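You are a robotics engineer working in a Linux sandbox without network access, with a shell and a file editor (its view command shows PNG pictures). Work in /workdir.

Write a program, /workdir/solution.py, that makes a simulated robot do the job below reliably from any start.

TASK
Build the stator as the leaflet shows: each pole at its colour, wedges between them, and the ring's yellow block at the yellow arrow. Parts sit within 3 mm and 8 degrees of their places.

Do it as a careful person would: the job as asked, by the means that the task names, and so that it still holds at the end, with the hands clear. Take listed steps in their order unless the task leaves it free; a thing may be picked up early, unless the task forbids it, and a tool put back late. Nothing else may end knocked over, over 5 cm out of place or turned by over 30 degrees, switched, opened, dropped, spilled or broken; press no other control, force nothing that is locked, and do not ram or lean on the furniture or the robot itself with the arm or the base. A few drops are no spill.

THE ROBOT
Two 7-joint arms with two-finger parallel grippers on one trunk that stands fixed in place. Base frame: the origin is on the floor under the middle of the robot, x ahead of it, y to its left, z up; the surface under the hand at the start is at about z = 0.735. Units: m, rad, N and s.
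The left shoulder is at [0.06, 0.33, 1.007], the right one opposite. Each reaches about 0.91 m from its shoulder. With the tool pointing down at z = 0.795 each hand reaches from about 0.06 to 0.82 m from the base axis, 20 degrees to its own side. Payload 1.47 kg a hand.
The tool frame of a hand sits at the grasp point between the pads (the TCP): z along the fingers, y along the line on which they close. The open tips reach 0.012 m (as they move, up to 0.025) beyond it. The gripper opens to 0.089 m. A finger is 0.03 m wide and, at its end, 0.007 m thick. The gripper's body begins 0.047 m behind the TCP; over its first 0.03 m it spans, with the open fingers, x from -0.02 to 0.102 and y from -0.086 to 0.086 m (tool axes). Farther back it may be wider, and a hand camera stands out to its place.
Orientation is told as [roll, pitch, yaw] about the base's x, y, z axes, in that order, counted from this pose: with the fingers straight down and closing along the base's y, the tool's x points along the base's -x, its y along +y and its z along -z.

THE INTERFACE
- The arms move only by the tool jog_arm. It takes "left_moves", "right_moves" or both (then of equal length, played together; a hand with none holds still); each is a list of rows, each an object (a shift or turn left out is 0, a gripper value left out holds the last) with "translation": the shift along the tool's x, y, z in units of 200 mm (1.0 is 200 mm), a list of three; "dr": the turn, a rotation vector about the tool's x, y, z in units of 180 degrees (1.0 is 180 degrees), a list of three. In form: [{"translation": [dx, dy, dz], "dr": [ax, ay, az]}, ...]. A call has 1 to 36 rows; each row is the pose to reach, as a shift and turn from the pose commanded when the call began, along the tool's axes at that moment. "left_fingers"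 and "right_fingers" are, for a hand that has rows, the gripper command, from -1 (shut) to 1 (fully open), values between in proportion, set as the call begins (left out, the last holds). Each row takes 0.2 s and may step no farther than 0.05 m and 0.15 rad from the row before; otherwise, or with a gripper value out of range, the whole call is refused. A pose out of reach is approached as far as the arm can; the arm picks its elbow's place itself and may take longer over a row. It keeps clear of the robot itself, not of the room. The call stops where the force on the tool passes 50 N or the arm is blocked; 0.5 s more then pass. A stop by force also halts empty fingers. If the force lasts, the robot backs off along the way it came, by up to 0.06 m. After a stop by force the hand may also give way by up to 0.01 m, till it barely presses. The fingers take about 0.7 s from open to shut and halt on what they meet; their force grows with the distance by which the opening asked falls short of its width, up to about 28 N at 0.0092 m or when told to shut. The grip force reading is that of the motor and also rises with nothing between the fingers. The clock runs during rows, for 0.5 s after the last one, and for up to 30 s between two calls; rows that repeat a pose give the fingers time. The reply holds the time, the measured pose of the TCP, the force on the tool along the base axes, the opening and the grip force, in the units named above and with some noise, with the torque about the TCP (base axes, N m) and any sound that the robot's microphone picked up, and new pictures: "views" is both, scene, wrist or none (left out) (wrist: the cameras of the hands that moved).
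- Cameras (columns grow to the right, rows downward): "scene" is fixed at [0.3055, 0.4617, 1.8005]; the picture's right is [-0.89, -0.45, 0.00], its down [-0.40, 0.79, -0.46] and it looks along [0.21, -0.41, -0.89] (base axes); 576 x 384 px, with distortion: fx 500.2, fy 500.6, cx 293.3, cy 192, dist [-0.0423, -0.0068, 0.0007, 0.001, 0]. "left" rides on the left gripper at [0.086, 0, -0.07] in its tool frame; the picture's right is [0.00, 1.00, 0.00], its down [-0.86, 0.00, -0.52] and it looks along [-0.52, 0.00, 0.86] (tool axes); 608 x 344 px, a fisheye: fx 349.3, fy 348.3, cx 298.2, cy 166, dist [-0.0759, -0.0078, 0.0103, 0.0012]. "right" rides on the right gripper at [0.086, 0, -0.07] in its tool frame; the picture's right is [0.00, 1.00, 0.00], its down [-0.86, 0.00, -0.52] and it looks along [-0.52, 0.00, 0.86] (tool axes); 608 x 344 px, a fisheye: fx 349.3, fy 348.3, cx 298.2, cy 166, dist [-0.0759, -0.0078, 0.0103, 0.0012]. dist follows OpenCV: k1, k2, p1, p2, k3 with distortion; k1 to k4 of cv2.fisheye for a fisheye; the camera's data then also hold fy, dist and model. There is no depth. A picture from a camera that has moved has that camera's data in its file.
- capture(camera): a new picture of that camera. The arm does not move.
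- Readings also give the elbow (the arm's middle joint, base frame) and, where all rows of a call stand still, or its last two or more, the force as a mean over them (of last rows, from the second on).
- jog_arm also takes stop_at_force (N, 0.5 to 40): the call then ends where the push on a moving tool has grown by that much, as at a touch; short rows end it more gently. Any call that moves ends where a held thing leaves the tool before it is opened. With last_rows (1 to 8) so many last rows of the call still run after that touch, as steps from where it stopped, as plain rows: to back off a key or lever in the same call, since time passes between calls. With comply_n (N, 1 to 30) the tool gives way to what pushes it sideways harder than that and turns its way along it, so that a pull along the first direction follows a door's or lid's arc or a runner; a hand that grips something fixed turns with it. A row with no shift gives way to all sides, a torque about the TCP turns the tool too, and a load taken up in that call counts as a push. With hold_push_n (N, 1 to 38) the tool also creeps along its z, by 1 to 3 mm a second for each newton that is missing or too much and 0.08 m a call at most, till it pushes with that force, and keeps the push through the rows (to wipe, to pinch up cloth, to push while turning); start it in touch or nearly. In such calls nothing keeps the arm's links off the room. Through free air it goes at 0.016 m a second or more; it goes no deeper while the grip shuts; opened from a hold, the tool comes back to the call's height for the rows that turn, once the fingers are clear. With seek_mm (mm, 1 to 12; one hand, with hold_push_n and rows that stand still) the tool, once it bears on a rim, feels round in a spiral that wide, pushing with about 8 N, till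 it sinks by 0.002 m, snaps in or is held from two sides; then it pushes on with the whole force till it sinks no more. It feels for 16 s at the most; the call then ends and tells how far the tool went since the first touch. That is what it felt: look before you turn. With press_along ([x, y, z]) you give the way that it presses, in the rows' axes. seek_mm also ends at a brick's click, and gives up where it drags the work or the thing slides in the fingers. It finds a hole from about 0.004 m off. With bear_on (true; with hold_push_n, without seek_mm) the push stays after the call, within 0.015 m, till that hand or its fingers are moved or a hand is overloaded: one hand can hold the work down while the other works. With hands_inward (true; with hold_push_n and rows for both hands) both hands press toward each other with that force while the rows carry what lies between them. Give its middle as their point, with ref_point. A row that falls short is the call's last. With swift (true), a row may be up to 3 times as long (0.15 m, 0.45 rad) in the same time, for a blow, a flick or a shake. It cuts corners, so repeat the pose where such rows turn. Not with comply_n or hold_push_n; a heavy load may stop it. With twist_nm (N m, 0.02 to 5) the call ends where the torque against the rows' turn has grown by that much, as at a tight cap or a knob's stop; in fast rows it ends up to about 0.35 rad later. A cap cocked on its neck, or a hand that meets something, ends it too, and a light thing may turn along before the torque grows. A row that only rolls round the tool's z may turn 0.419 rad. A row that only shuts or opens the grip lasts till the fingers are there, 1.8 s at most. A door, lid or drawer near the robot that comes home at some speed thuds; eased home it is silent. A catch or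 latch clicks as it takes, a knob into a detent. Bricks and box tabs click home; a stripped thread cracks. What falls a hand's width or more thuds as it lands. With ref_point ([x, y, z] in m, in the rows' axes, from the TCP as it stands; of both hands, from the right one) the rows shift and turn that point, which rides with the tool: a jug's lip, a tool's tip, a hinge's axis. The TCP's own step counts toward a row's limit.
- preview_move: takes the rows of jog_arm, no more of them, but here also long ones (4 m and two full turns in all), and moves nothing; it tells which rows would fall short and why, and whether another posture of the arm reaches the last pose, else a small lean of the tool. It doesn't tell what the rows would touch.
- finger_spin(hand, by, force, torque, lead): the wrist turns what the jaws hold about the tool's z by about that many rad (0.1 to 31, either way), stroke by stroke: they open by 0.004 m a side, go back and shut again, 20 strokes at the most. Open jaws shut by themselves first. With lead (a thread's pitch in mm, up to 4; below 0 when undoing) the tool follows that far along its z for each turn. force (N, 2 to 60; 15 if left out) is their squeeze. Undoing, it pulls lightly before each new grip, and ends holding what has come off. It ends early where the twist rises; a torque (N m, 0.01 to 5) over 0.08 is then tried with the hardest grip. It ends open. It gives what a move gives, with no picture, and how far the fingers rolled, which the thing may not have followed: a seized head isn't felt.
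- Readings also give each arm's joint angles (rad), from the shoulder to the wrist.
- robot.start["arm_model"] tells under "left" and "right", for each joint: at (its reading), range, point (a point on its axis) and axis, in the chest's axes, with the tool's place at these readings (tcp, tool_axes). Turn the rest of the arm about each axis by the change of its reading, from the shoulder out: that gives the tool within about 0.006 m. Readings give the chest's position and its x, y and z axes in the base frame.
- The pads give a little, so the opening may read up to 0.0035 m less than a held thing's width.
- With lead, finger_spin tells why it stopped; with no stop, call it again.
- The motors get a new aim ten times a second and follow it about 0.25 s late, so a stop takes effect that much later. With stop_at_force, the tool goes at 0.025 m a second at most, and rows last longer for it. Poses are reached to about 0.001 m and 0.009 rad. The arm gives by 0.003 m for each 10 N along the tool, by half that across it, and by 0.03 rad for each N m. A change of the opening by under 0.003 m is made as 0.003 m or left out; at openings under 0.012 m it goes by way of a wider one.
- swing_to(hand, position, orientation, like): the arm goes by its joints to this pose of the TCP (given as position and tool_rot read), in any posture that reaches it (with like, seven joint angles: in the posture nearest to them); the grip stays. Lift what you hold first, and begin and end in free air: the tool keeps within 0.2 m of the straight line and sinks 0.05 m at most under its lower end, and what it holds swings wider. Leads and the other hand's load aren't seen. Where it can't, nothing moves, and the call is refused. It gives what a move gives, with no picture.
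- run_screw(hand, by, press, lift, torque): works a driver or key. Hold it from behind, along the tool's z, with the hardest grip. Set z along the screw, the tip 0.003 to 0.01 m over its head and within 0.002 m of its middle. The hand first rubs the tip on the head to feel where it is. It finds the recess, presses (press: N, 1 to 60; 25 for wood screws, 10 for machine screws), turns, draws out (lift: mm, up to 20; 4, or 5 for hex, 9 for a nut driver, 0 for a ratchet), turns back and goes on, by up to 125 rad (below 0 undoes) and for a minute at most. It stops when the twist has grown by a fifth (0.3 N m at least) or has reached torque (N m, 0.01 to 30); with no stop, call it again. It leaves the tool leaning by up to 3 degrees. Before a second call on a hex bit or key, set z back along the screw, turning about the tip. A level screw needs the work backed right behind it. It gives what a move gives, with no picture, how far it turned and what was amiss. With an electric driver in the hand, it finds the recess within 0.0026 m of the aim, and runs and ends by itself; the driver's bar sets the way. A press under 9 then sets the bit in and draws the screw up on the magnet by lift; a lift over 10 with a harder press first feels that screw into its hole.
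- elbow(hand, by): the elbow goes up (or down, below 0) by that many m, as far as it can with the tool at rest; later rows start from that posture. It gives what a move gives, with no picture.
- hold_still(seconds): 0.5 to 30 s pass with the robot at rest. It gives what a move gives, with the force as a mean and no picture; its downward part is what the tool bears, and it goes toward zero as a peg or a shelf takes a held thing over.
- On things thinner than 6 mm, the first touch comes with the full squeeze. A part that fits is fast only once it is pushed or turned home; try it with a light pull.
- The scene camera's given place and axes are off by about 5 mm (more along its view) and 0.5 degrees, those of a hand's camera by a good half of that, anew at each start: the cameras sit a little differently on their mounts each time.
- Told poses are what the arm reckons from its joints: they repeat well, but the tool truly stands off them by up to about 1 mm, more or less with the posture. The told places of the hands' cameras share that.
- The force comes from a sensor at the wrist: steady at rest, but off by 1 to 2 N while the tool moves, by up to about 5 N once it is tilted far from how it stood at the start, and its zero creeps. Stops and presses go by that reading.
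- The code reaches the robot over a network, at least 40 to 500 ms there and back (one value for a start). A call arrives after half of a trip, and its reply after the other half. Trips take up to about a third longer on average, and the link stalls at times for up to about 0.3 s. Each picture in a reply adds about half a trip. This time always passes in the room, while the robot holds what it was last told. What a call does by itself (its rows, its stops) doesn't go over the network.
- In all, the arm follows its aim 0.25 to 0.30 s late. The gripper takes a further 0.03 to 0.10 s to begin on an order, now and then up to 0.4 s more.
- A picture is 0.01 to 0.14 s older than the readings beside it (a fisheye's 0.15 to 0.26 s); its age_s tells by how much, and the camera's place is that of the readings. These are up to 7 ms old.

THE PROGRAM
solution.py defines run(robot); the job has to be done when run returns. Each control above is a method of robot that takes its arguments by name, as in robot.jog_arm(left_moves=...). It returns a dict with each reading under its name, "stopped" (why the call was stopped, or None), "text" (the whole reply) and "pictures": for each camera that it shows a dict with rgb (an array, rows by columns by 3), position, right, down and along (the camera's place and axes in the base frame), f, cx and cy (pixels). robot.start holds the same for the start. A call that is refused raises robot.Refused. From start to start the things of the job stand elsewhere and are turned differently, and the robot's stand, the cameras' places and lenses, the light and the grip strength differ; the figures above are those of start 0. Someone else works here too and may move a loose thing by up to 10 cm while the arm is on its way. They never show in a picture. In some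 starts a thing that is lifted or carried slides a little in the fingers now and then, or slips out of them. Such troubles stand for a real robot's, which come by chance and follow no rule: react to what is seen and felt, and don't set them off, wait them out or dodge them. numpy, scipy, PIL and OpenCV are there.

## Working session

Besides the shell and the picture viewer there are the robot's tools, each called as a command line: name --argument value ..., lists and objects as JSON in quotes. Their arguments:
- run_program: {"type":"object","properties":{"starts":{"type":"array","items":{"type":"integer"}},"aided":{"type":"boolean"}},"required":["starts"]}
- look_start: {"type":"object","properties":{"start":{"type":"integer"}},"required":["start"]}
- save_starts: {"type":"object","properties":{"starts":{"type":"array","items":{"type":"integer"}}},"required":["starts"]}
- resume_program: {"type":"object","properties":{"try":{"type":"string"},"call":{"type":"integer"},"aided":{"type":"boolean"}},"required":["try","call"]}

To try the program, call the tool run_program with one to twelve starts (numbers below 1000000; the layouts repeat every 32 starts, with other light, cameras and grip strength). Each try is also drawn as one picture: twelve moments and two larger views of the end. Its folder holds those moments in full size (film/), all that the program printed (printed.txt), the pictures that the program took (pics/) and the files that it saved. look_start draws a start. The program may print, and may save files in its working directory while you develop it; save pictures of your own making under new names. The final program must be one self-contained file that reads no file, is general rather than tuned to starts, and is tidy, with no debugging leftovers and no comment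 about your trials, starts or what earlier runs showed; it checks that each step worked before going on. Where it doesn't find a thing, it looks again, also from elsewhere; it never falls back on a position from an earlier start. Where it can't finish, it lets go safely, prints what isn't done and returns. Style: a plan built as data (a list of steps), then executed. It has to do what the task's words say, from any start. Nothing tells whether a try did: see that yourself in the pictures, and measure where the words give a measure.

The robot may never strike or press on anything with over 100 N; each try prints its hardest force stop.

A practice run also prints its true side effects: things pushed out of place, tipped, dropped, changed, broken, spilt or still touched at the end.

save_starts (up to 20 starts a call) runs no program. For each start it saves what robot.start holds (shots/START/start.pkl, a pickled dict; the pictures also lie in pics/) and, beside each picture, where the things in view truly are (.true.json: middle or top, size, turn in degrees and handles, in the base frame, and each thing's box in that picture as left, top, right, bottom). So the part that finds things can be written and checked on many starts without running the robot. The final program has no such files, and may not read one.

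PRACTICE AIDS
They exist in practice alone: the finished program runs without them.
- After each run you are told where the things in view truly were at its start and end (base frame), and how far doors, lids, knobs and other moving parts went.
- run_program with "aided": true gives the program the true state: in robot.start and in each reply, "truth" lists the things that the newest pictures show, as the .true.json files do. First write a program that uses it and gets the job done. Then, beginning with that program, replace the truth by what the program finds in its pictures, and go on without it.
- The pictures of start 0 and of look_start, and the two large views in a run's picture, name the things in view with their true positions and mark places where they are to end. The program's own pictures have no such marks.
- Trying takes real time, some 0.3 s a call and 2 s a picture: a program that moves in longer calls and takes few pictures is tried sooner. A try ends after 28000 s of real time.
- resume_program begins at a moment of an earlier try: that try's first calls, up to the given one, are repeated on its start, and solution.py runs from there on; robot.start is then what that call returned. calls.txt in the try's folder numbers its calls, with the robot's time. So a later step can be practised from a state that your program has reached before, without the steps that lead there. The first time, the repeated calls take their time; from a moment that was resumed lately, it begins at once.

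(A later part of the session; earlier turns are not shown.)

```bash
cd /workdir && cat src/00_head.py src/10_geometry.py src/20_kit.py src/30_view.py
```

```text
"""Build the six-pole stator: red, white and blue poles, then the wedges, then the ring.

Every part is found by fitting its known shape to the hand cameras' pictures. Before a part goes
in, it is measured in the fingers against the yoke in one and the same picture; it is then lowered
by feel, and looked at again where it sits.
"""
from contextlib import suppress
from copy import copy
from dataclasses import dataclass
from functools import cached_property, partial
from itertools import chain, combinations, islice, product

import cv2
import numpy as np
from numpy.linalg import inv, norm
from scipy.optimize import linear_sum_assignment
from scipy.spatial import ConvexHull
from scipy.spatial.transform import Rotation

MM = 0.001
DEGREE = np.pi / 180
UP = np.array([0.0, 0.0, 1.0])
BENCH_Z = 0.735
BOARD_Z = BENCH_Z + 12 * MM


class Setback(Exception):
    """Something did not go as expected; the step has to look again and start over."""


# ---------------------------------------------------------------- geometry

def frame(position=(0.0, 0.0, 0.0), turn=(0.0, 0.0, 0.0)):
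    """The 4 x 4 pose with this position and rotation vector."""
    pose = np.eye(4)
    pose[:3, :3] = cv2.Rodrigues(np.array(turn, float))[0]
    pose[:3, 3] = position
    return pose


def yawed(angle, position=(0.0, 0.0, 0.0)):
    return frame(position, (0.0, 0.0, angle))


def shifted(pose, shift):
    return frame(shift) @ pose


def raised(pose, height):
    return shifted(pose, (0.0, 0.0, height))


def place(pose, points):
    return np.asarray(points) @ pose[:3, :3].T + pose[:3, 3]


def turn_of(pose):
    return Rotation.from_matrix(pose[:3, :3]).as_rotvec()


def yaw_of(pose):
    return np.arctan2(pose[1, 0], pose[0, 0])


def tilt_of(pose):
    return np.arccos(np.clip(pose[2, 2], -1.0, 1.0))


def wrap(angle):
    return (angle + np.pi) % (2 * np.pi) - np.pi


def unit(vectors):
    return vectors / (norm(vectors, axis=-1, keepdims=True) + 1e-12)


def ticks(first, last, step):
    """Evenly spaced values from first to last, no more than step apart."""
    return np.linspace(first, last, int(np.ceil(abs(last - first) / step - 1e-9)) + 1)


def least_squares(residuals, start, sigma, scale, rounds=3):
    """Robust Gauss-Newton fit of parameters whose prior is zero with the spread sigma."""
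    x = np.array(start, float)
    for _ in range(rounds):
        error = residuals(x)
        slope = np.array([(residuals(x + step) - error) / 1e-5 for step in 1e-5 * np.eye(len(x))]).T
        weighted = slope.T / (1.0 + (error / scale) ** 2) ** 2 / (2.0 * scale) ** 2
        x -= np.linalg.solve(weighted @ slope + np.diag(sigma ** -2.0), weighted @ error + x / sigma ** 2)
    return x


class Solid:
    """A convex piece of a thing, given by its corners in mm."""

    def __init__(self, corners, stuff, outlined=True):
        self.corners = np.array(corners, float) * MM
        self.middle = self.corners.mean(0)
        self.stuff = stuff
        self.outlined = outlined
        self.hull = ConvexHull(self.corners)
        self.planes = np.unique(self.hull.equations.round(6), axis=0)

    def edges(self):
        """Each edge as its two ends and the normals of its two faces."""
        hull = self.hull
        for i, others in enumerate(hull.neighbors):
            for j in others[others > i]:
                normals = hull.equations[[i, j], :3]
                if normals[0] @ normals[1] < 0.9995:
                    yield *self.corners[np.intersect1d(hull.simplices[i], hull.simplices[j])], *normals

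    def skin(self, spacing):
        """Points spread evenly over the faces."""
        triangles = self.corners[self.hull.simplices]
        area = np.cumsum(norm(np.cross(triangles[:, 1] - triangles[:, 0], triangles[:, 2] - triangles[:, 0]), axis=1))
        index = np.arange(max(4, int(area[-1] / 2 / spacing ** 2))) + 0.5
        chosen = triangles[np.searchsorted(area, index / len(index) * area[-1])]
        u, v = np.sqrt(index * 0.754878 % 1.0), index * 0.569840 % 1.0
        return np.einsum("nk,nkd->nd", np.c_[1 - u, u * (1 - v), u * v], chosen)


class Shape:
    """Convex solids and drawn lines (in mm), sampled for comparison with pictures."""

    def __init__(self, solids, lines=(), spacing=1.5 * MM, grain=2.5 * MM):
        self.solids = solids
        self.stuffs = {solid.stuff for solid in solids}
        self.corners = np.vstack([solid.corners for solid in solids])
        self.middle = (self.corners.min(0) + self.corners.max(0)) / 2
        self.radius = norm(self.corners - self.middle, axis=1).max()
        most = max(len(solid.planes) for solid in solids)
        self.planes = np.array([np.resize(solid.planes, (most, 4)) for solid in solids])

        edges = [edge for solid in solids if solid.outlined for edge in solid.edges()]
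        for line in lines:
            edges += [(a * MM, b * MM, UP, -UP) for a, b in zip(line[:-1], line[1:])]
        rows = []
        for a, b, first, second in edges:
            count = max(1, round(norm(b - a) / spacing))
            rows += [(a + (b - a) * (k + 0.5) / count, unit(b - a), first, second) for k in range(count)]
        self.edge, self.edge_way, first, second = np.array(rows).reshape(-1, 4, 3).transpose(1, 0, 2)
        self.edge_faces = np.array([first, second])
        self.edge_sharp = np.sum(first * second, axis=1) < 0.75

        self.skin = np.vstack([self.corners, *(solid.skin(grain) for solid in solids)])

    def distance(self, points):
        """Signed distance of points from the shape (too small off its corners)."""
        return (self.planes[..., :3] @ points.T + self.planes[..., 3:]).max(1).min(0)

    def entry(self, points, eye, margin):
        """The share of the way from the eye to each point that is free of the shape, grown by margin."""
        at_eye = (self.planes[..., :3] @ eye + self.planes[..., 3] - margin)[..., None]
        at_point = self.planes[..., :3] @ points.T + self.planes[..., 3:] - margin
        crossing = at_eye / (at_eye - at_point + 1e-15)
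        enters = np.where(at_eye > 0, np.where(at_point < 0, crossing, 2.0), 0.0).max(1)
        leaves = np.where((at_eye <= 0) & (at_point > 0), crossing, 1.0).min(1)
        return np.where(enters < leaves, enters, 1.0).min(0)

    def edges_shown(self, eye):
        """Indices of the edge samples that show from the eye: outlines and sharp creases."""
        facing = np.sum(self.edge_faces * (eye - self.edge), axis=2) > 0
        index = np.flatnonzero((facing[0] != facing[1]) | (facing[0] & self.edge_sharp))
        return index[self.entry(self.edge[index], eye, -0.05 * MM) == 1.0]


def box(xs, half_width, zs):
    return [(x, y, z) for x in xs for y in (-half_width, half_width) for z in zs]


def mirrored(outline, zs):
    """The corners of an upright prism whose (x, y) outline is mirrored in y."""
    return [(x, side * y, z) for x, y in outline for side in (-1, 1) for z in zs]


def circle(radius, z, count, middle=(0.0, 0.0)):
    angle = np.linspace(0.0, 2 * np.pi, count + 1)
    return np.c_[middle[0] + radius * np.cos(angle), middle[1] + radius * np.sin(angle), np.full(count + 1, z)]


def spun(points, degrees):
    return place(yawed(np.radians(degrees)), np.array(points, float))


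def tube(inner, outer, zs, count, stuff):
    """A tube as sectors, with flat inner faces at the distance inner from the axis."""
    half = np.pi / count
    outline = [(inner, inner * np.tan(half)), (outer * np.cos(half), outer * np.sin(half)), (outer, 0.0)]
    return [Solid(spun(mirrored(outline, zs), 360 * k / count), stuff, False) for k in range(count)]
# ---------------------------------------------------------------- the kit (shapes in mm)

YOKE_FLOOR = 12.0 * MM
YOKE_RIM = 56.1 * MM
BOARD_HALF = np.array([165.0, 440.0]) * MM
LEAFLET_FOOT = 193 * MM
BLOCK_TOP = 64.8 * MM
PIN_TOP = 75.0 * MM
TAGS = {"red": (30, 210), "white": (90, 270), "blue": (150, 330)}  # degrees round the yoke; the arrow is at 180


def yoke_shape():
    top, corner = YOKE_RIM / MM, 58.0 * np.tan(np.pi / 12)
    slot = [(58.0, -corner), (58.0, -5.12), (65.22, -8.39), (65.22, 8.39), (58.0, 5.12), (58.0, corner)]
    slot.append(spun((58.0, corner, 0.0), 30)[:2])
    tag = [(67.39, -9.08), (74.52, -9.08), (74.52, 9.08), (67.39, 9.08), (67.39, -9.08)]
    arrow = [(-60.73, 0.0), (-74.59, 9.28), (-74.59, -9.28), (-60.73, 0.0)]
    lines = [circle(76.6, top, 240), np.array([(x, y, top + 0.24) for x, y in arrow])]
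    for angle in range(30, 360, 60):
        lines += [spun([(x, y, top) for x, y in slot], angle), spun([(x, y, top + 0.24) for x, y in tag], angle)]
    plate = Solid(box((-85.55, 85.55), 85.55, (0.0, 9.85)), "dark")
    return Shape([*tube(58.0, 76.6, (9.85, top), 12, "dark"), plate], lines, spacing=2 * MM, grain=4 * MM)


def fixture_shape():
    """In the yoke's frame: the bore's floor, the board with its handles and rails, and the leaflet behind it."""
    pieces = [circle(62.0, 0.0, 12).tolist() + circle(62.0, YOKE_FLOOR / MM, 12).tolist(),
              box((-165.0, 165.0), 440.0, (-12.0, 0.0)),
              *(np.add(box((-55.0, 55.0), 12.0, (0.0, 38.0)), (0.0, y, 0.0)) for y in (-420.0, 420.0)),
              *(np.add(box((22.0, 118.0), 4.0, (0.0, 10.0)), (0.0, y, 0.0)) for y in (-255.0, -175.0)),
              box((LEAFLET_FOOT / MM,), 600.0, (-12.0,)) + box((350.0,), 600.0, (-12.0, 240.0))]
    return Shape([Solid(corners, "dark") for corners in pieces], spacing=1.0, grain=1.0)


def pole_shape(colour):
    """A pole standing on z = 0, with its dovetail toward +x."""
    coil = [(x, side * y, z) for x in (-11.1, 7.05) for side in (-1, 1)
            for y, z in ((10.0, 1.5), (14.0, 5.5), (14.0, 47.5), (10.0, 51.5))]
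    pin = np.vstack([circle(radius, z, 10, (-4.87, 0.0)) for radius, z in ((1.9, 60.0), (1.9, 73.3), (1.0, 75.0))])
    return Shape([Solid(box((-16.82, -12.85), 15.95, (8.5, 44.0)), "steel"),
                  Solid(box((-12.85, -11.1), 15.36, (0.0, 52.8)), colour),
                  Solid(coil, "copper", outlined=False),
                  Solid(box((7.05, 8.75), 15.38, (0.0, 52.8)), colour),
                  Solid(mirrored([(8.75, 4.74), (15.97, 7.87)], (8.5, 44.0)), "steel"),
                  Solid(box((-11.65, 1.92), 8.8, (50.0, 64.8)), colour),
                  Solid(pin, "brass")])


def wedge_shape():
    """A wedge standing on z = 0, with its wide face toward +x; its two ends are alike."""
    body = mirrored([(-7.8, 5.6), (7.8, 13.93)], (5.2, 59.5))
    ends = mirrored([(-6.2, 4.75), (6.9, 11.96)], (0.0, 64.7))
    return Shape([Solid(body + ends, "green")])


def ring_shape():
    """The ring lying on z = 0, with its yellow block toward -x."""
    lines = [circle(radius, z, round(3 * radius)) for radius in (32.97, 54.86) for z in (0.0, 4.45)]
    lines += [spun(circle(radius, 4.8, 14, (44.0, 0.0)), angle)
              for radius in (3.27, 5.64) for angle in range(30, 360, 60)]
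    block = Solid(box((-52.66, -35.32), 13.69, (4.45, 19.25)), "yellow")
    return Shape([*tube(33.02, 54.86, (0.0, 4.45), 18, "dark"), block], lines, grain=4.5 * MM)


def finger_shape():
    """A finger with its pad on y = 0 and its tip at z = 0, in the tool's axes."""
    def slab(half, ys, end, radius):
        outline = [(half, -38.0), (half, end - radius), (half - 0.29 * radius, end - 0.29 * radius),
                   (half - radius, end)]
        return [(side * x, y, z) for x, z in outline for side in (-1, 1) for y in ys]

    return Shape([Solid(slab(14.57, (0.0, 2.05), -1.0, 2.2), "dark"),
                  Solid(slab(15.8, (2.05, 6.93), 0.0, 3.2), "dark"),
                  Solid(slab(12.6, (6.93,), 0.0, 0.0) + slab(8.0, (14.0,), -10.0, 0.0), "dark", outlined=False),
                  Solid(list(product((-19.5, 19.5), (0.0, 19.0), (-65.0, -38.0))), "dark", outlined=False),
                  Solid([(x, y, z) for x in (-9.0, 9.0) for y, z in ((19.0, -47.0), (19.0, -65.0), (35.0, -65.0))],
                        "dark", outlined=False)], grain=4 * MM)


YOKE = yoke_shape()
MARKS = Shape([Solid(spun(box((67.4, 74.5), 9.1, (56.0, 56.3)), angle), colour)
               for colour, angles in [*TAGS.items(), ("yellow", (180,))] for angle in angles])
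FIXTURES = fixture_shape()
FINGER = finger_shape()
FULL_OPENING = 0.0888
GRIPPER = Shape([Solid(box((-20.0, 102.0), 86.0, (-100.0, -47.0)), "dark"),
                 Solid(box((-50.0, 115.0), 60.0, (-300.0, -77.0)), "dark")], spacing=12 * MM, grain=20 * MM)


def tip_reach(opening):
    """How far the tips stand beyond the TCP; the fingers swing on links 55 mm long."""
    return np.sqrt(0.055 ** 2 - (opening / 2 - 0.0089) ** 2) - 0.030


def finger_poses(tool, opening):
    return [tool @ yawed(angle) @ frame((0.0, opening / 2, tip_reach(opening))) for angle in (0.0, np.pi)]


def finger_points(opening, points=FINGER.corners):
    """Points of a finger as they lie on both fingers, in the tool frame."""
    return np.vstack([place(pose, points) for pose in finger_poses(np.eye(4), opening)])


def hand_corners(opening):
    return np.vstack([GRIPPER.corners, finger_points(opening)])


RIGHTING = [(0, 0), (180, 0), (0, -30), (0, -15), (180, 50), (180, 60)]  # stances for cross_grips
ACROSS, LENGTHWISE = [list(product(headings, (-30, -15, 0, 15, 30, 50, 60))) for headings in ((0, 180), (90, 270))]


@dataclass(eq=False)
class Grip:
    """A way to hold a part: the tool's pose in the part's frame and the width between the pads (0 for a push)."""
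    tool: np.ndarray
    width: float
    cost: float
    seating: bool  # whether it serves to put the part into the yoke


def tips_at(spot, heading, lean):
    """The tool's axes at the middle of the tips, which reach down to the spot; a lean raises the camera's side."""
    side = np.copysign(12.6 * MM, lean)
    corner = frame((-side / (1 + 5 * abs(lean)), 0.0, 3.2 * MM), (0.0, -lean, 0.0))
    return yawed(heading, spot) @ corner @ frame((side, 0.0, -3.2 * MM), (np.pi, 0.0, 0.0))


def top_grips(x, z, width, headings, cost=0.0, lean_cost=1.0, seating=True):
    """Grips on a standing part that reach down to (x, 0, z), in mm."""
    back = frame((0.0, 0.0, -tip_reach(width * MM)))
    spot = (x * MM, 0.0, z * MM)
    return [Grip(tips_at(spot, heading, lean) @ back, width * MM, cost + lean_cost * lean ** 2, seating)
            for heading in np.radians(headings) for lean in np.radians([0, 10, 20, 30, 40])]


def grips_from(shape, pose, offers):
    """The sound grips among (tips, cost) offers for a part at this pose, each centred on what is between the pads.

    A part that widens just beyond both pads would be squeezed out, and one that widens much is in their way.
    """
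    points = place(pose, np.vstack([shape.edge, shape.skin]))
    passed = np.vstack([points - drop * UP for drop in ticks(0.0, 0.03, 0.01)])
    grips = []
    for tips, cost in offers:
        x, y, z = place(inv(tips), points).T
        held = y[(abs(x) < 13 * MM) & (z < -2 * MM)]
        if len(held) < 20 or not 10 * MM < np.ptp(held) < 80 * MM:
            continue
< truncated lines 339-391 >
...g):
    """Places for the shut fingers, just behind a part that is to be slid toward the heading."""
    points, way, grips = place(pose, shape.corners), yawed(heading)[:3, 0], []
    spot = (*place(pose, shape.middle)[:2], points[:, 2].min() + 2.5 * MM)
    for turn, lean in np.radians(list(product(range(0, 360, 90), (0, 15, 30)))):
        tool = tips_at(spot, heading + turn, lean) @ frame((0.0, 0.0, -tip_reach(0.0)))
        fingers = place(tool, finger_points(0.0, FINGER.skin))
        overlap = (fingers[fingers[:, 2] < points[:, 2].max() + 3 * MM] @ way).max() - (points @ way).min()
        grips.append(Grip(inv(pose) @ shifted(tool, -(overlap + 4 * MM) * way), 0.0, 4 * lean ** 2, False))
    return grips


def resting(shape, roll, tip):
    """The shape set down on z = 0, after a turn about its own axis and then about y (degrees)."""
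    pose = frame(turn=(0.0, tip * DEGREE, 0.0)) @ yawed(roll * DEGREE)
    return raised(pose, -place(pose, shape.corners)[:, 2].min())


def seats_round(angles, radius):
    return [yawed(angle * DEGREE) @ frame((radius * MM, 0.0, YOKE_FLOOR)) for angle in angles]


@dataclass(eq=False)
class Kind:
    """A kind of part."""
    name: str
    shape: Shape
    colour: str
    grips: list
    rests: list  # its ways to rest on z = 0, the usual one first
    set_downs: list  # the ways in which it may be let go over z = 0
    seats: list  # in the yoke's frame
    way_in: list  # (outward, up) from the seat to where the fingers let go, in mm
    twins: tuple = (np.eye(4),)  # turns that leave it looking the same
    sag: float = 12 * MM  # how much lower it may come to hang if it slides in the fingers

    @cached_property
    def tinted(self):
        """The corners of the pieces that have the part's colour; the last piece is the topmost."""
        return np.array([solid.corners for solid in self.shape.solids if solid.stuff == self.colour])

    @property
    def telling(self):
        return self.tinted[-1].mean(0)

    @property
    def tumbles(self):
        """Attitudes that come near to any in which the part may be propped up, but for its yaw."""
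        tips = range(10, 180 // len(self.twins) + 1, 20)
        return [resting(self.shape, roll, tip) for tip in tips for roll in ticks(0, 360, 30 / np.sin(tip * DEGREE))[1:]]

    @property
    def release(self):
        return max(0.0, self.way_in[-1][1] * MM)


def pole_kind(colour):
    """A pole's flange dips in clear of the wall, and is then laid against it to guide the dovetail in."""
    shape = pole_shape(colour)
    lying = [resting(shape, roll, 90) for roll in (0, 44, 88.5, 180, 271.5, 316)]
    grips = top_grips(-4.87, 54.5, 18.0, (0, 180)) + top_grips(-4.87, 54.5, 14.0, (90, 270), cost=0.2)
    rests = [np.eye(4), *lying]
    return Kind(f"{colour} pole", shape, colour, grips + righting_grips(shape, lying, 0.44), rests, rests,
                seats_round(TAGS[colour], 48.87), [(-1.0, 47.0), (-1.0, 41.0), (0.7, 39.0), (0.7, 30.0), (0.0, -2.0)])


def wedge_kind():
    """A wedge is let go before the inner finger meets the poles, and slides home by itself or is pushed.

    On its wide face it can be gripped by its ends only; let go on an edge, it tips over onto a side.
    """
    shape = wedge_shape()
    on_wide_face, *lying = [resting(shape, roll, 90) for roll in (0, 118.1, 180, 241.9)]
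    on_edge = [raised(resting(shape, roll, 90), 7 * MM) for roll in (-82, 82)]
    grips = top_grips(0.0, 51.0, 15.6, (90, 270)) + top_grips(0.0, 55.0, 15.6, (90, 270), cost=3.0)
    return Kind("wedge", shape, "green", grips + righting_grips(shape, lying, 0.59),
                [np.eye(4), on_wide_face, *lying], [np.eye(4), *lying, *on_edge],
                seats_round(range(0, 360, 60), 49.3), [(0.0, 68.0), (0.0, 16.0)],
                (np.eye(4), frame((0.0, 0.0, 64.7 * MM), (np.pi, 0.0, 0.0))))


def ring_kind():
    """The ring waits on rails. It is held by its block: for seating by the long sides, to leave the pins free."""
    grips = (top_grips(-44.0, 6.5, 17.6, (90, 270), lean_cost=4.0)
             + top_grips(-44.0, 8.0, 27.4, (0, 180), cost=1.0, seating=False))
    return Kind("ring", ring_shape(), "yellow", grips, [raised(np.eye(4), 10 * MM), np.eye(4)], [np.eye(4)],
                [raised(np.eye(4), YOKE_FLOOR + BLOCK_TOP)], [(0.0, 14.0), (0.0, -2.0)], sag=25 * MM)


RED, WHITE, BLUE = [pole_kind(colour) for colour in TAGS]
WEDGE, RING = wedge_kind(), ring_kind()
KINDS = [RED, WHITE, BLUE, WEDGE, RING]


@dataclass(eq=False)
class Part:
    kind: Kind
    pose: np.ndarray
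    seat: int | None = None

    @property
    def middle(self):
        return place(self.pose, self.kind.shape.middle)

    @property
    def upright(self):
        return tilt_of(self.pose) < 0.2

    @property
    def body(self):
        return self.kind.shape, self.pose

    @property
    def corners(self):
        return place(self.pose, self.kind.shape.corners)


def count(parts, kind):
    return sum(part.kind is kind for part in parts)


# ---------------------------------------------------------------- seeing

CLASSES = ["red", "copper", "blue", "green", "yellow", "glare", "white", "grey", "shade", "wood",
           "black", "backdrop", "unknown"]
GREY, BLACK, BACKDROP, UNKNOWN = map(CLASSES.index, ("grey", "black", "backdrop", "unknown"))
LOOKS = {  # how well each class of pixel, in the order above, suits a stuff
    "red": [1.0, 0.3, -1.0, -1.0, -1.0, -0.6, -1.0, -0.5, -0.5, -1.0, 0.3, -0.7, 0.0],
    "blue": [-1.0, -0.3, 1.0, -1.0, -1.0, -0.3, -1.0, 0.0, -0.2, -1.0, 0.4, -0.4, 0.0],
    "white": [-1.0, -0.3, -1.0, -1.0, -1.0, 0.6, 1.0, 0.45, 0.45, -0.4, 0.3, -0.1, 0.0],
    "green": [-1.0, -1.0, -1.0, 1.0, -1.0, -0.1, -1.0, -0.7, -0.5, -1.0, 0.3, -0.7, 0.0],
    "yellow": [-1.0, 0.0, -1.0, -1.0, 1.0, 0.0, 0.0, -0.5, -0.3, -0.5, 0.0, -0.5, 0.0],
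    "copper": [0.3, 1.0, -0.3, -1.0, 0.2, -0.3, -0.5, -0.3, 0.0, -1.0, 0.4, -0.5, 0.0],
    "steel": [-0.5, -0.5, -0.5, -1.0, -1.0, 0.0, 0.2, 0.7, 0.5, -0.7, 0.5, 0.0, 0.0],
    "brass": [0.0, 0.3, 0.0, 0.0, 0.3, 0.0, 0.0, 0.0, 0.0, 0.0, 0.0, 0.0, 0.0],
    "dark": [-1.0, -0.3, -0.5, -1.0, -0.3, -0.5, -0.5, 0.7, 0.0, -1.0, 0.7, 0.5, 0.0],
}
SUITS = np.array([[0.0] * len(CLASSES), *LOOKS.values()], np.float32)
DARKEST, SATURATED = 8, 247  # pixel values beyond which colours are lost


def classify(rgb):
    """Each pixel's index in CLASSES; the wooden board serves to balance colour and brightness.

    In a washed-out picture white can't be told from the board, and paler tints have to do for the colours.
    """
    full_red, full_green, full_blue = np.moveaxis(rgb > SATURATED, 2, 0)
    washed_out = full_red.mean() > 0.2
    red, green, blue = np.moveaxis(np.log(rgb + 6.0), 2, 0)
    channels = np.array([red - green, blue - green, green])
    wood = np.array([0.19, -0.33, 5.8 if washed_out else 4.9])
    board = np.all(abs(channels - wood[:, None, None]) < np.array([0.12, 0.16, 0.7])[:, None, None], axis=0)
    level = np.median(channels[:, board], axis=1) if board.mean() > 0.03 and not washed_out else wood
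    warm, cool, light = channels + (wood * (1, 1, 0) - level)[:, None, None]
    woody = (cool < -0.16) & (warm > 0.06)
    tests = [(warm > 0.42) & (cool > -0.5) | full_red & (warm > 0.15) & (cool > -0.17),
             (warm > 0.38) | full_red & (warm > 0.2) & (cool < -0.6),
             (cool > 0.2) | full_blue & (warm < -0.14) & (cool > 0.01),
             (warm < -0.04) & ((cool < -0.28) | (warm + cool < -0.38)) | full_green & (warm < -0.14),
             ((warm > 0.12) | full_red) & (cool < -0.55),
             full_green & washed_out, ~woody & (light > 0.0) & (warm > -0.06), ~woody, light < -0.35]
    return np.select(tests, range(len(tests)), CLASSES.index("wood")).astype(np.uint8)


def sample(image, pixels, method=cv2.INTER_LINEAR):
    """The image at a two-dimensional array of pixel places."""
    return cv2.remap(image, pixels.astype(np.float32), None, method)


class View:
    """A fisheye picture, its camera's pose, and the (shape, pose) pairs that block its sight."""

    def __init__(self, picture, pose, blockers):
        self.pose, self.blockers = pose, blockers
        self.focus = np.array([picture["f"], picture["fy"]])
        self.centre = np.array([picture["cx"], picture["cy"]])
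        self.lens = np.r_[np.asarray(picture["dist"])[::-1], 1.0]
        rgb = cv2.GaussianBlur(np.asarray(picture["rgb"], np.float32), (0, 0), 0.5)
        self.rgb = rgb * max(1.0, 120.0 / np.percentile(rgb[..., 1], 75))  # an underexposed picture is made brighter
        self.classes = classify(self.rgb)
        self.classes[cv2.blur(rgb.max(2), (3, 3)) < DARKEST] = BLACK
        for shape, where in blockers:
            self.classes[self.paint(shape, where) > 0] = UNKNOWN

    @property
    def eye(self):
        return self.pose[:3, 3]

    def project(self, points, pose=None):
        pose = self.pose if pose is None else pose
        local = (points - pose[:3, 3]) @ pose[:3, :3]
        angle = np.arctan2(norm(local[..., :2], axis=-1), local[..., 2])[..., None]
        return unit(local[..., :2]) * angle * np.polyval(self.lens, angle ** 2) * self.focus + self.centre

    def rays(self, pixels):
        offset = (np.asarray(pixels, float) - self.centre) / self.focus
        angle = bent = norm(offset, axis=-1, keepdims=True)
        for _ in range(5):
            angle = bent / np.polyval(self.lens, angle ** 2)
        return np.concatenate([unit(offset) * np.sin(angle), np.cos(angle)], axis=-1) @ self.pose[:3, :3].T

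    def on_level(self, pixels, z):
        """Where the rays of the pixels meet the level z."""
        rays = self.rays(pixels)
        return self.eye + rays * (z - self.eye[2]) / np.minimum(rays[..., 2:], -1e-3)

    def open_to(self, points, blockers=()):
        """Which points lie in the picture and behind none of the (shape, pose) blockers."""
        pixels = self.project(points)
        free = np.all((pixels > 4) & (pixels < np.array(self.rgb.shape[1::-1]) - 5), axis=1)
        rays = unit(points - self.eye)
        for shape, pose in [*self.blockers, *blockers]:
            middle = place(pose, shape.middle) - self.eye
            near = np.flatnonzero(free & (norm(np.cross(rays, middle), axis=1) < shape.radius + 2 * MM))
            if len(near):
                back = inv(pose)
                free[near] = shape.entry(place(back, points[near]), place(back, self.eye), 0.5 * MM) == 1.0
        return free

    def paint(self, shape, pose):
        """A picture of the shape in which each pixel holds its stuff's row in SUITS."""
        image = np.zeros(self.rgb.shape[:2], np.uint8)
        eye = place(inv(pose), self.eye)
        pixels = np.round(16 * self.project(place(pose, shape.corners))).astype(np.int32)
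        pieces = zip(shape.solids, np.split(pixels, np.cumsum([len(solid.corners) for solid in shape.solids])))
        for solid, corners in sorted(pieces, key=lambda piece: -norm(piece[0].middle - eye)):
            cv2.fillConvexPoly(image, cv2.convexHull(corners), 1 + list(LOOKS).index(solid.stuff), shift=4)
        return image

    def suits(self, shape, pose, blockers=()):
        """How well each pixel in which the shape would show suits it, from -1 to 1."""
        painted = self.paint(shape, pose)
        shown = (painted > 0) & (self.classes != UNKNOWN)
        rows, columns = np.nonzero(shown)
        rays = self.rays(np.c_[columns, rows]) * (norm(place(pose, shape.middle) - self.eye) + shape.radius)
        shares = shape.entry(place(inv(pose), self.eye + rays), place(inv(pose), self.eye), 1 * MM)
        free = self.open_to(self.eye + rays * shares[:, None], blockers)
        return SUITS[painted[shown], self.classes[shown]][free]

    def match(self, shape, pose, reach, blockers=()):
        """Search across a shape's edges for edges in the picture, up to reach pixels away.

        Gives the edge points for which one was found, its pixel and its normal, and how many could have been.
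        """
        index = shape.edges_shown(place(inv(pose), self.eye))
        index = index[self.open_to(place(pose, shape.edge[index]), blockers)]
        pixels = self.project(place(pose, shape.edge[index]))
        along = self.project(place(pose, shape.edge[index] + shape.edge_way[index] * MM)) - pixels
        kept = index * 0.618 % 1.0 < norm(along, axis=1) - 0.2  # foreshortened edges get fewer samples
        index, pixels, along = index[kept], pixels[kept], unit(along[kept])
        across = along[:, ::-1] * (1, -1)
        if not len(index):
            return shape.edge[index], pixels, across, 0
        steps = np.arange(-reach - 1.0, reach + 1.1, 0.5)
        lines = pixels[:, None] + steps[:, None] * across[:, None]
        profile = sum(sample(self.rgb, lines + k * along[:, None], cv2.INTER_CUBIC) for k in (-1.2, 0, 1.2)) / 3
        slope = norm(profile[:, 2:] - profile[:, :-2], axis=2)
        before, here, after = slope[:, :-2], slope[:, 1:-1], slope[:, 2:]
        contrast = here / (profile[:, 2:-2].mean(2) + 40.0)
        peaks = (here > before) & (here >= after) & (contrast > 0.045)
        merit = peaks * np.sqrt(contrast) * np.exp(-(steps[2:-2] / reach) ** 2)
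        best = np.arange(len(index)), merit.argmax(1)
        bend = np.minimum(before[best] - 2 * here[best] + after[best], -1e-6)
        offset = steps[2:-2][best[1]] + 0.25 * (before[best] - after[best]) / bend
        found = peaks[best]
        tried = np.sum(found | (profile[..., 1].min(1) < SATURATED))
        return shape.edge[index[found]], (pixels + offset[:, None] * across)[found], across[found], tried

    def misfit(self, matches, pose, camera=None):
        points, pixels, across, _ = matches
        return np.sum((self.project(place(pose, points), camera) - pixels) * across, axis=1)


def support(views, shape, pose, blockers=()):
    """The share of a shape's visible edges that the views bear out."""
    matches = [view.match(shape, pose, 1.5, blockers) for view in views]
    misfits = np.concatenate([view.misfit(found, pose) for view, found in zip(views, matches)])
    return np.sum(np.exp(-(misfits / 0.8) ** 2)) / max(sum(found[3] for found in matches), 30 * len(views))


def fit(views, shape, pose, sigma, blockers=(), pivot=None, reaches=(5.0, 3.0, 2.0, 1.5)):
    """Refine a pose by the edges in the views; sigma is how far it may shift and turn in the frame pivot."""
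    pivot = frame(pose[:3, 3]) if pivot is None else pivot
    local = inv(pivot) @ pose
    x = np.zeros(6)

    def moved(change):
        return pivot @ frame(change[:3], change[3:]) @ local

    def misfits(change):
        return np.concatenate([view.misfit(found, moved(change)) for view, found in zip(views, matches)])

    for reach in reaches:
        matches = [view.match(shape, moved(x), reach, blockers) for view in views]
        if sum(len(found[0]) for found in matches) < 12:
            break
        x = least_squares(misfits, x, sigma, 0.6 * reach)
    return moved(x)
```

```bash
cd /workdir && sed -n 135,200p src/20_kit.py
```

```text
def grips_from(shape, pose, offers):
    """The sound grips among (tips, cost) offers for a part at this pose, each centred on what is between the pads.

    A part that widens just beyond both pads would be squeezed out, and one that widens much is in their way.
    """
    points = place(pose, np.vstack([shape.edge, shape.skin]))
    passed = np.vstack([points - drop * UP for drop in ticks(0.0, 0.03, 0.01)])
    grips = []
    for tips, cost in offers:
        x, y, z = place(inv(tips), points).T
        held = y[(abs(x) < 13 * MM) & (z < -2 * MM)]
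        if len(held) < 20 or not 10 * MM < np.ptp(held) < 80 * MM:
            continue
        x, y, z = place(inv(tips), passed).T
        near = y[(abs(x) < 17 * MM) & (z < 0.7 * MM)]
        widening = held.min() - near.min(), near.max() - held.max()
        tool = inv(pose) @ tips @ frame((0.0, (near.min() + near.max()) / 2, -tip_reach(np.ptp(held))))
        if (min(widening) < 0.6 * MM and max(widening) < 5 * MM
                and GRIPPER.distance(place(inv(tool), shape.corners)).min() > 3 * MM):
            grips.append(Grip(tool, np.ptp(near), cost, False))
    return grips


def cross_grips(shape, pose, along, level, stances, cost):
    """Grips on a part that lies or leans at this pose, that share along its length, with the tips down at the level.

    Each stance is a heading, counted from the way to the part's top, and a lean, in degrees.
    """
    spot = (*place(pose, shape.middle * (1, 1, 2 * along))[:2], level)
    ahead = np.arctan2(pose[1, 2], pose[0, 2])
    return grips_from(shape, pose, [(tips_at(spot, ahead + heading, lean), cost + lean ** 2)
                                    for heading, lean in np.radians(stances)])


def righting_grips(shape, rests, along):
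    """Grips with which a lying part can be stood up, or be brought to where it can."""
    return [grip for rest in rests for grip in cross_grips(shape, rest, along, 1.5 * MM, RIGHTING, 1.0)]


def rescue_grips(shape, pose, floor):
    """More grips for a fallen part, the later ones less sure, in case its surroundings leave little room."""
    grips, points = [], place(pose, shape.skin)
    for cost, along in enumerate((0.5, 0.35, 0.7, 0.2, 0.94, 0.05)):
        axis = place(pose, shape.middle * (1, 1, 2 * along))
        top = points[abs(shape.skin[:, 2] - 2 * along * shape.middle[2]) < 5 * MM, 2].max()
        for more, level in enumerate((axis[2] - 15 * MM, axis[2] - 3 * MM, top - 5.5 * MM)):
            level = max(level, floor + 1.5 * MM)
            grips += cross_grips(shape, pose, along, level, ACROSS, 1.2 + 0.7 * cost + 2 * more)
            grips += cross_grips(shape, pose, along, level, LENGTHWISE, 3.0 + 2 * more) if along == 0.5 else []
    return grips


def scattered_grips(shape, pose):
    """Grips from all sides on a part that is hemmed in; they should be deep, and hold it where it is widest."""
    chance, points, offers = np.random.default_rng(0), place(pose, shape.skin), []
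    for spot in chance.choice(points, 30000):
        shift, lean = chance.normal(0.0, [(8 * MM, 8 * MM, 0.0), (0.17, 0.17, 0.0)])
        tips = frame(spot + shift, lean) @ tips_at((0.0, 0.0, 0.0), chance.uniform(0.0, 2 * np.pi), 0.0)
        x, y, z = place(inv(tips), points).T
        held = (abs(x) < 9 * MM) & (z < -2 * MM)
        if held.sum() > 5 and (missed := np.ptp(y) - np.ptp(y[held])) < np.ptp(y) / 2:
            offers.append((tips, missed / MM - 40 * MM / z[held].min()))
    return grips_from(shape, pose, offers)
```

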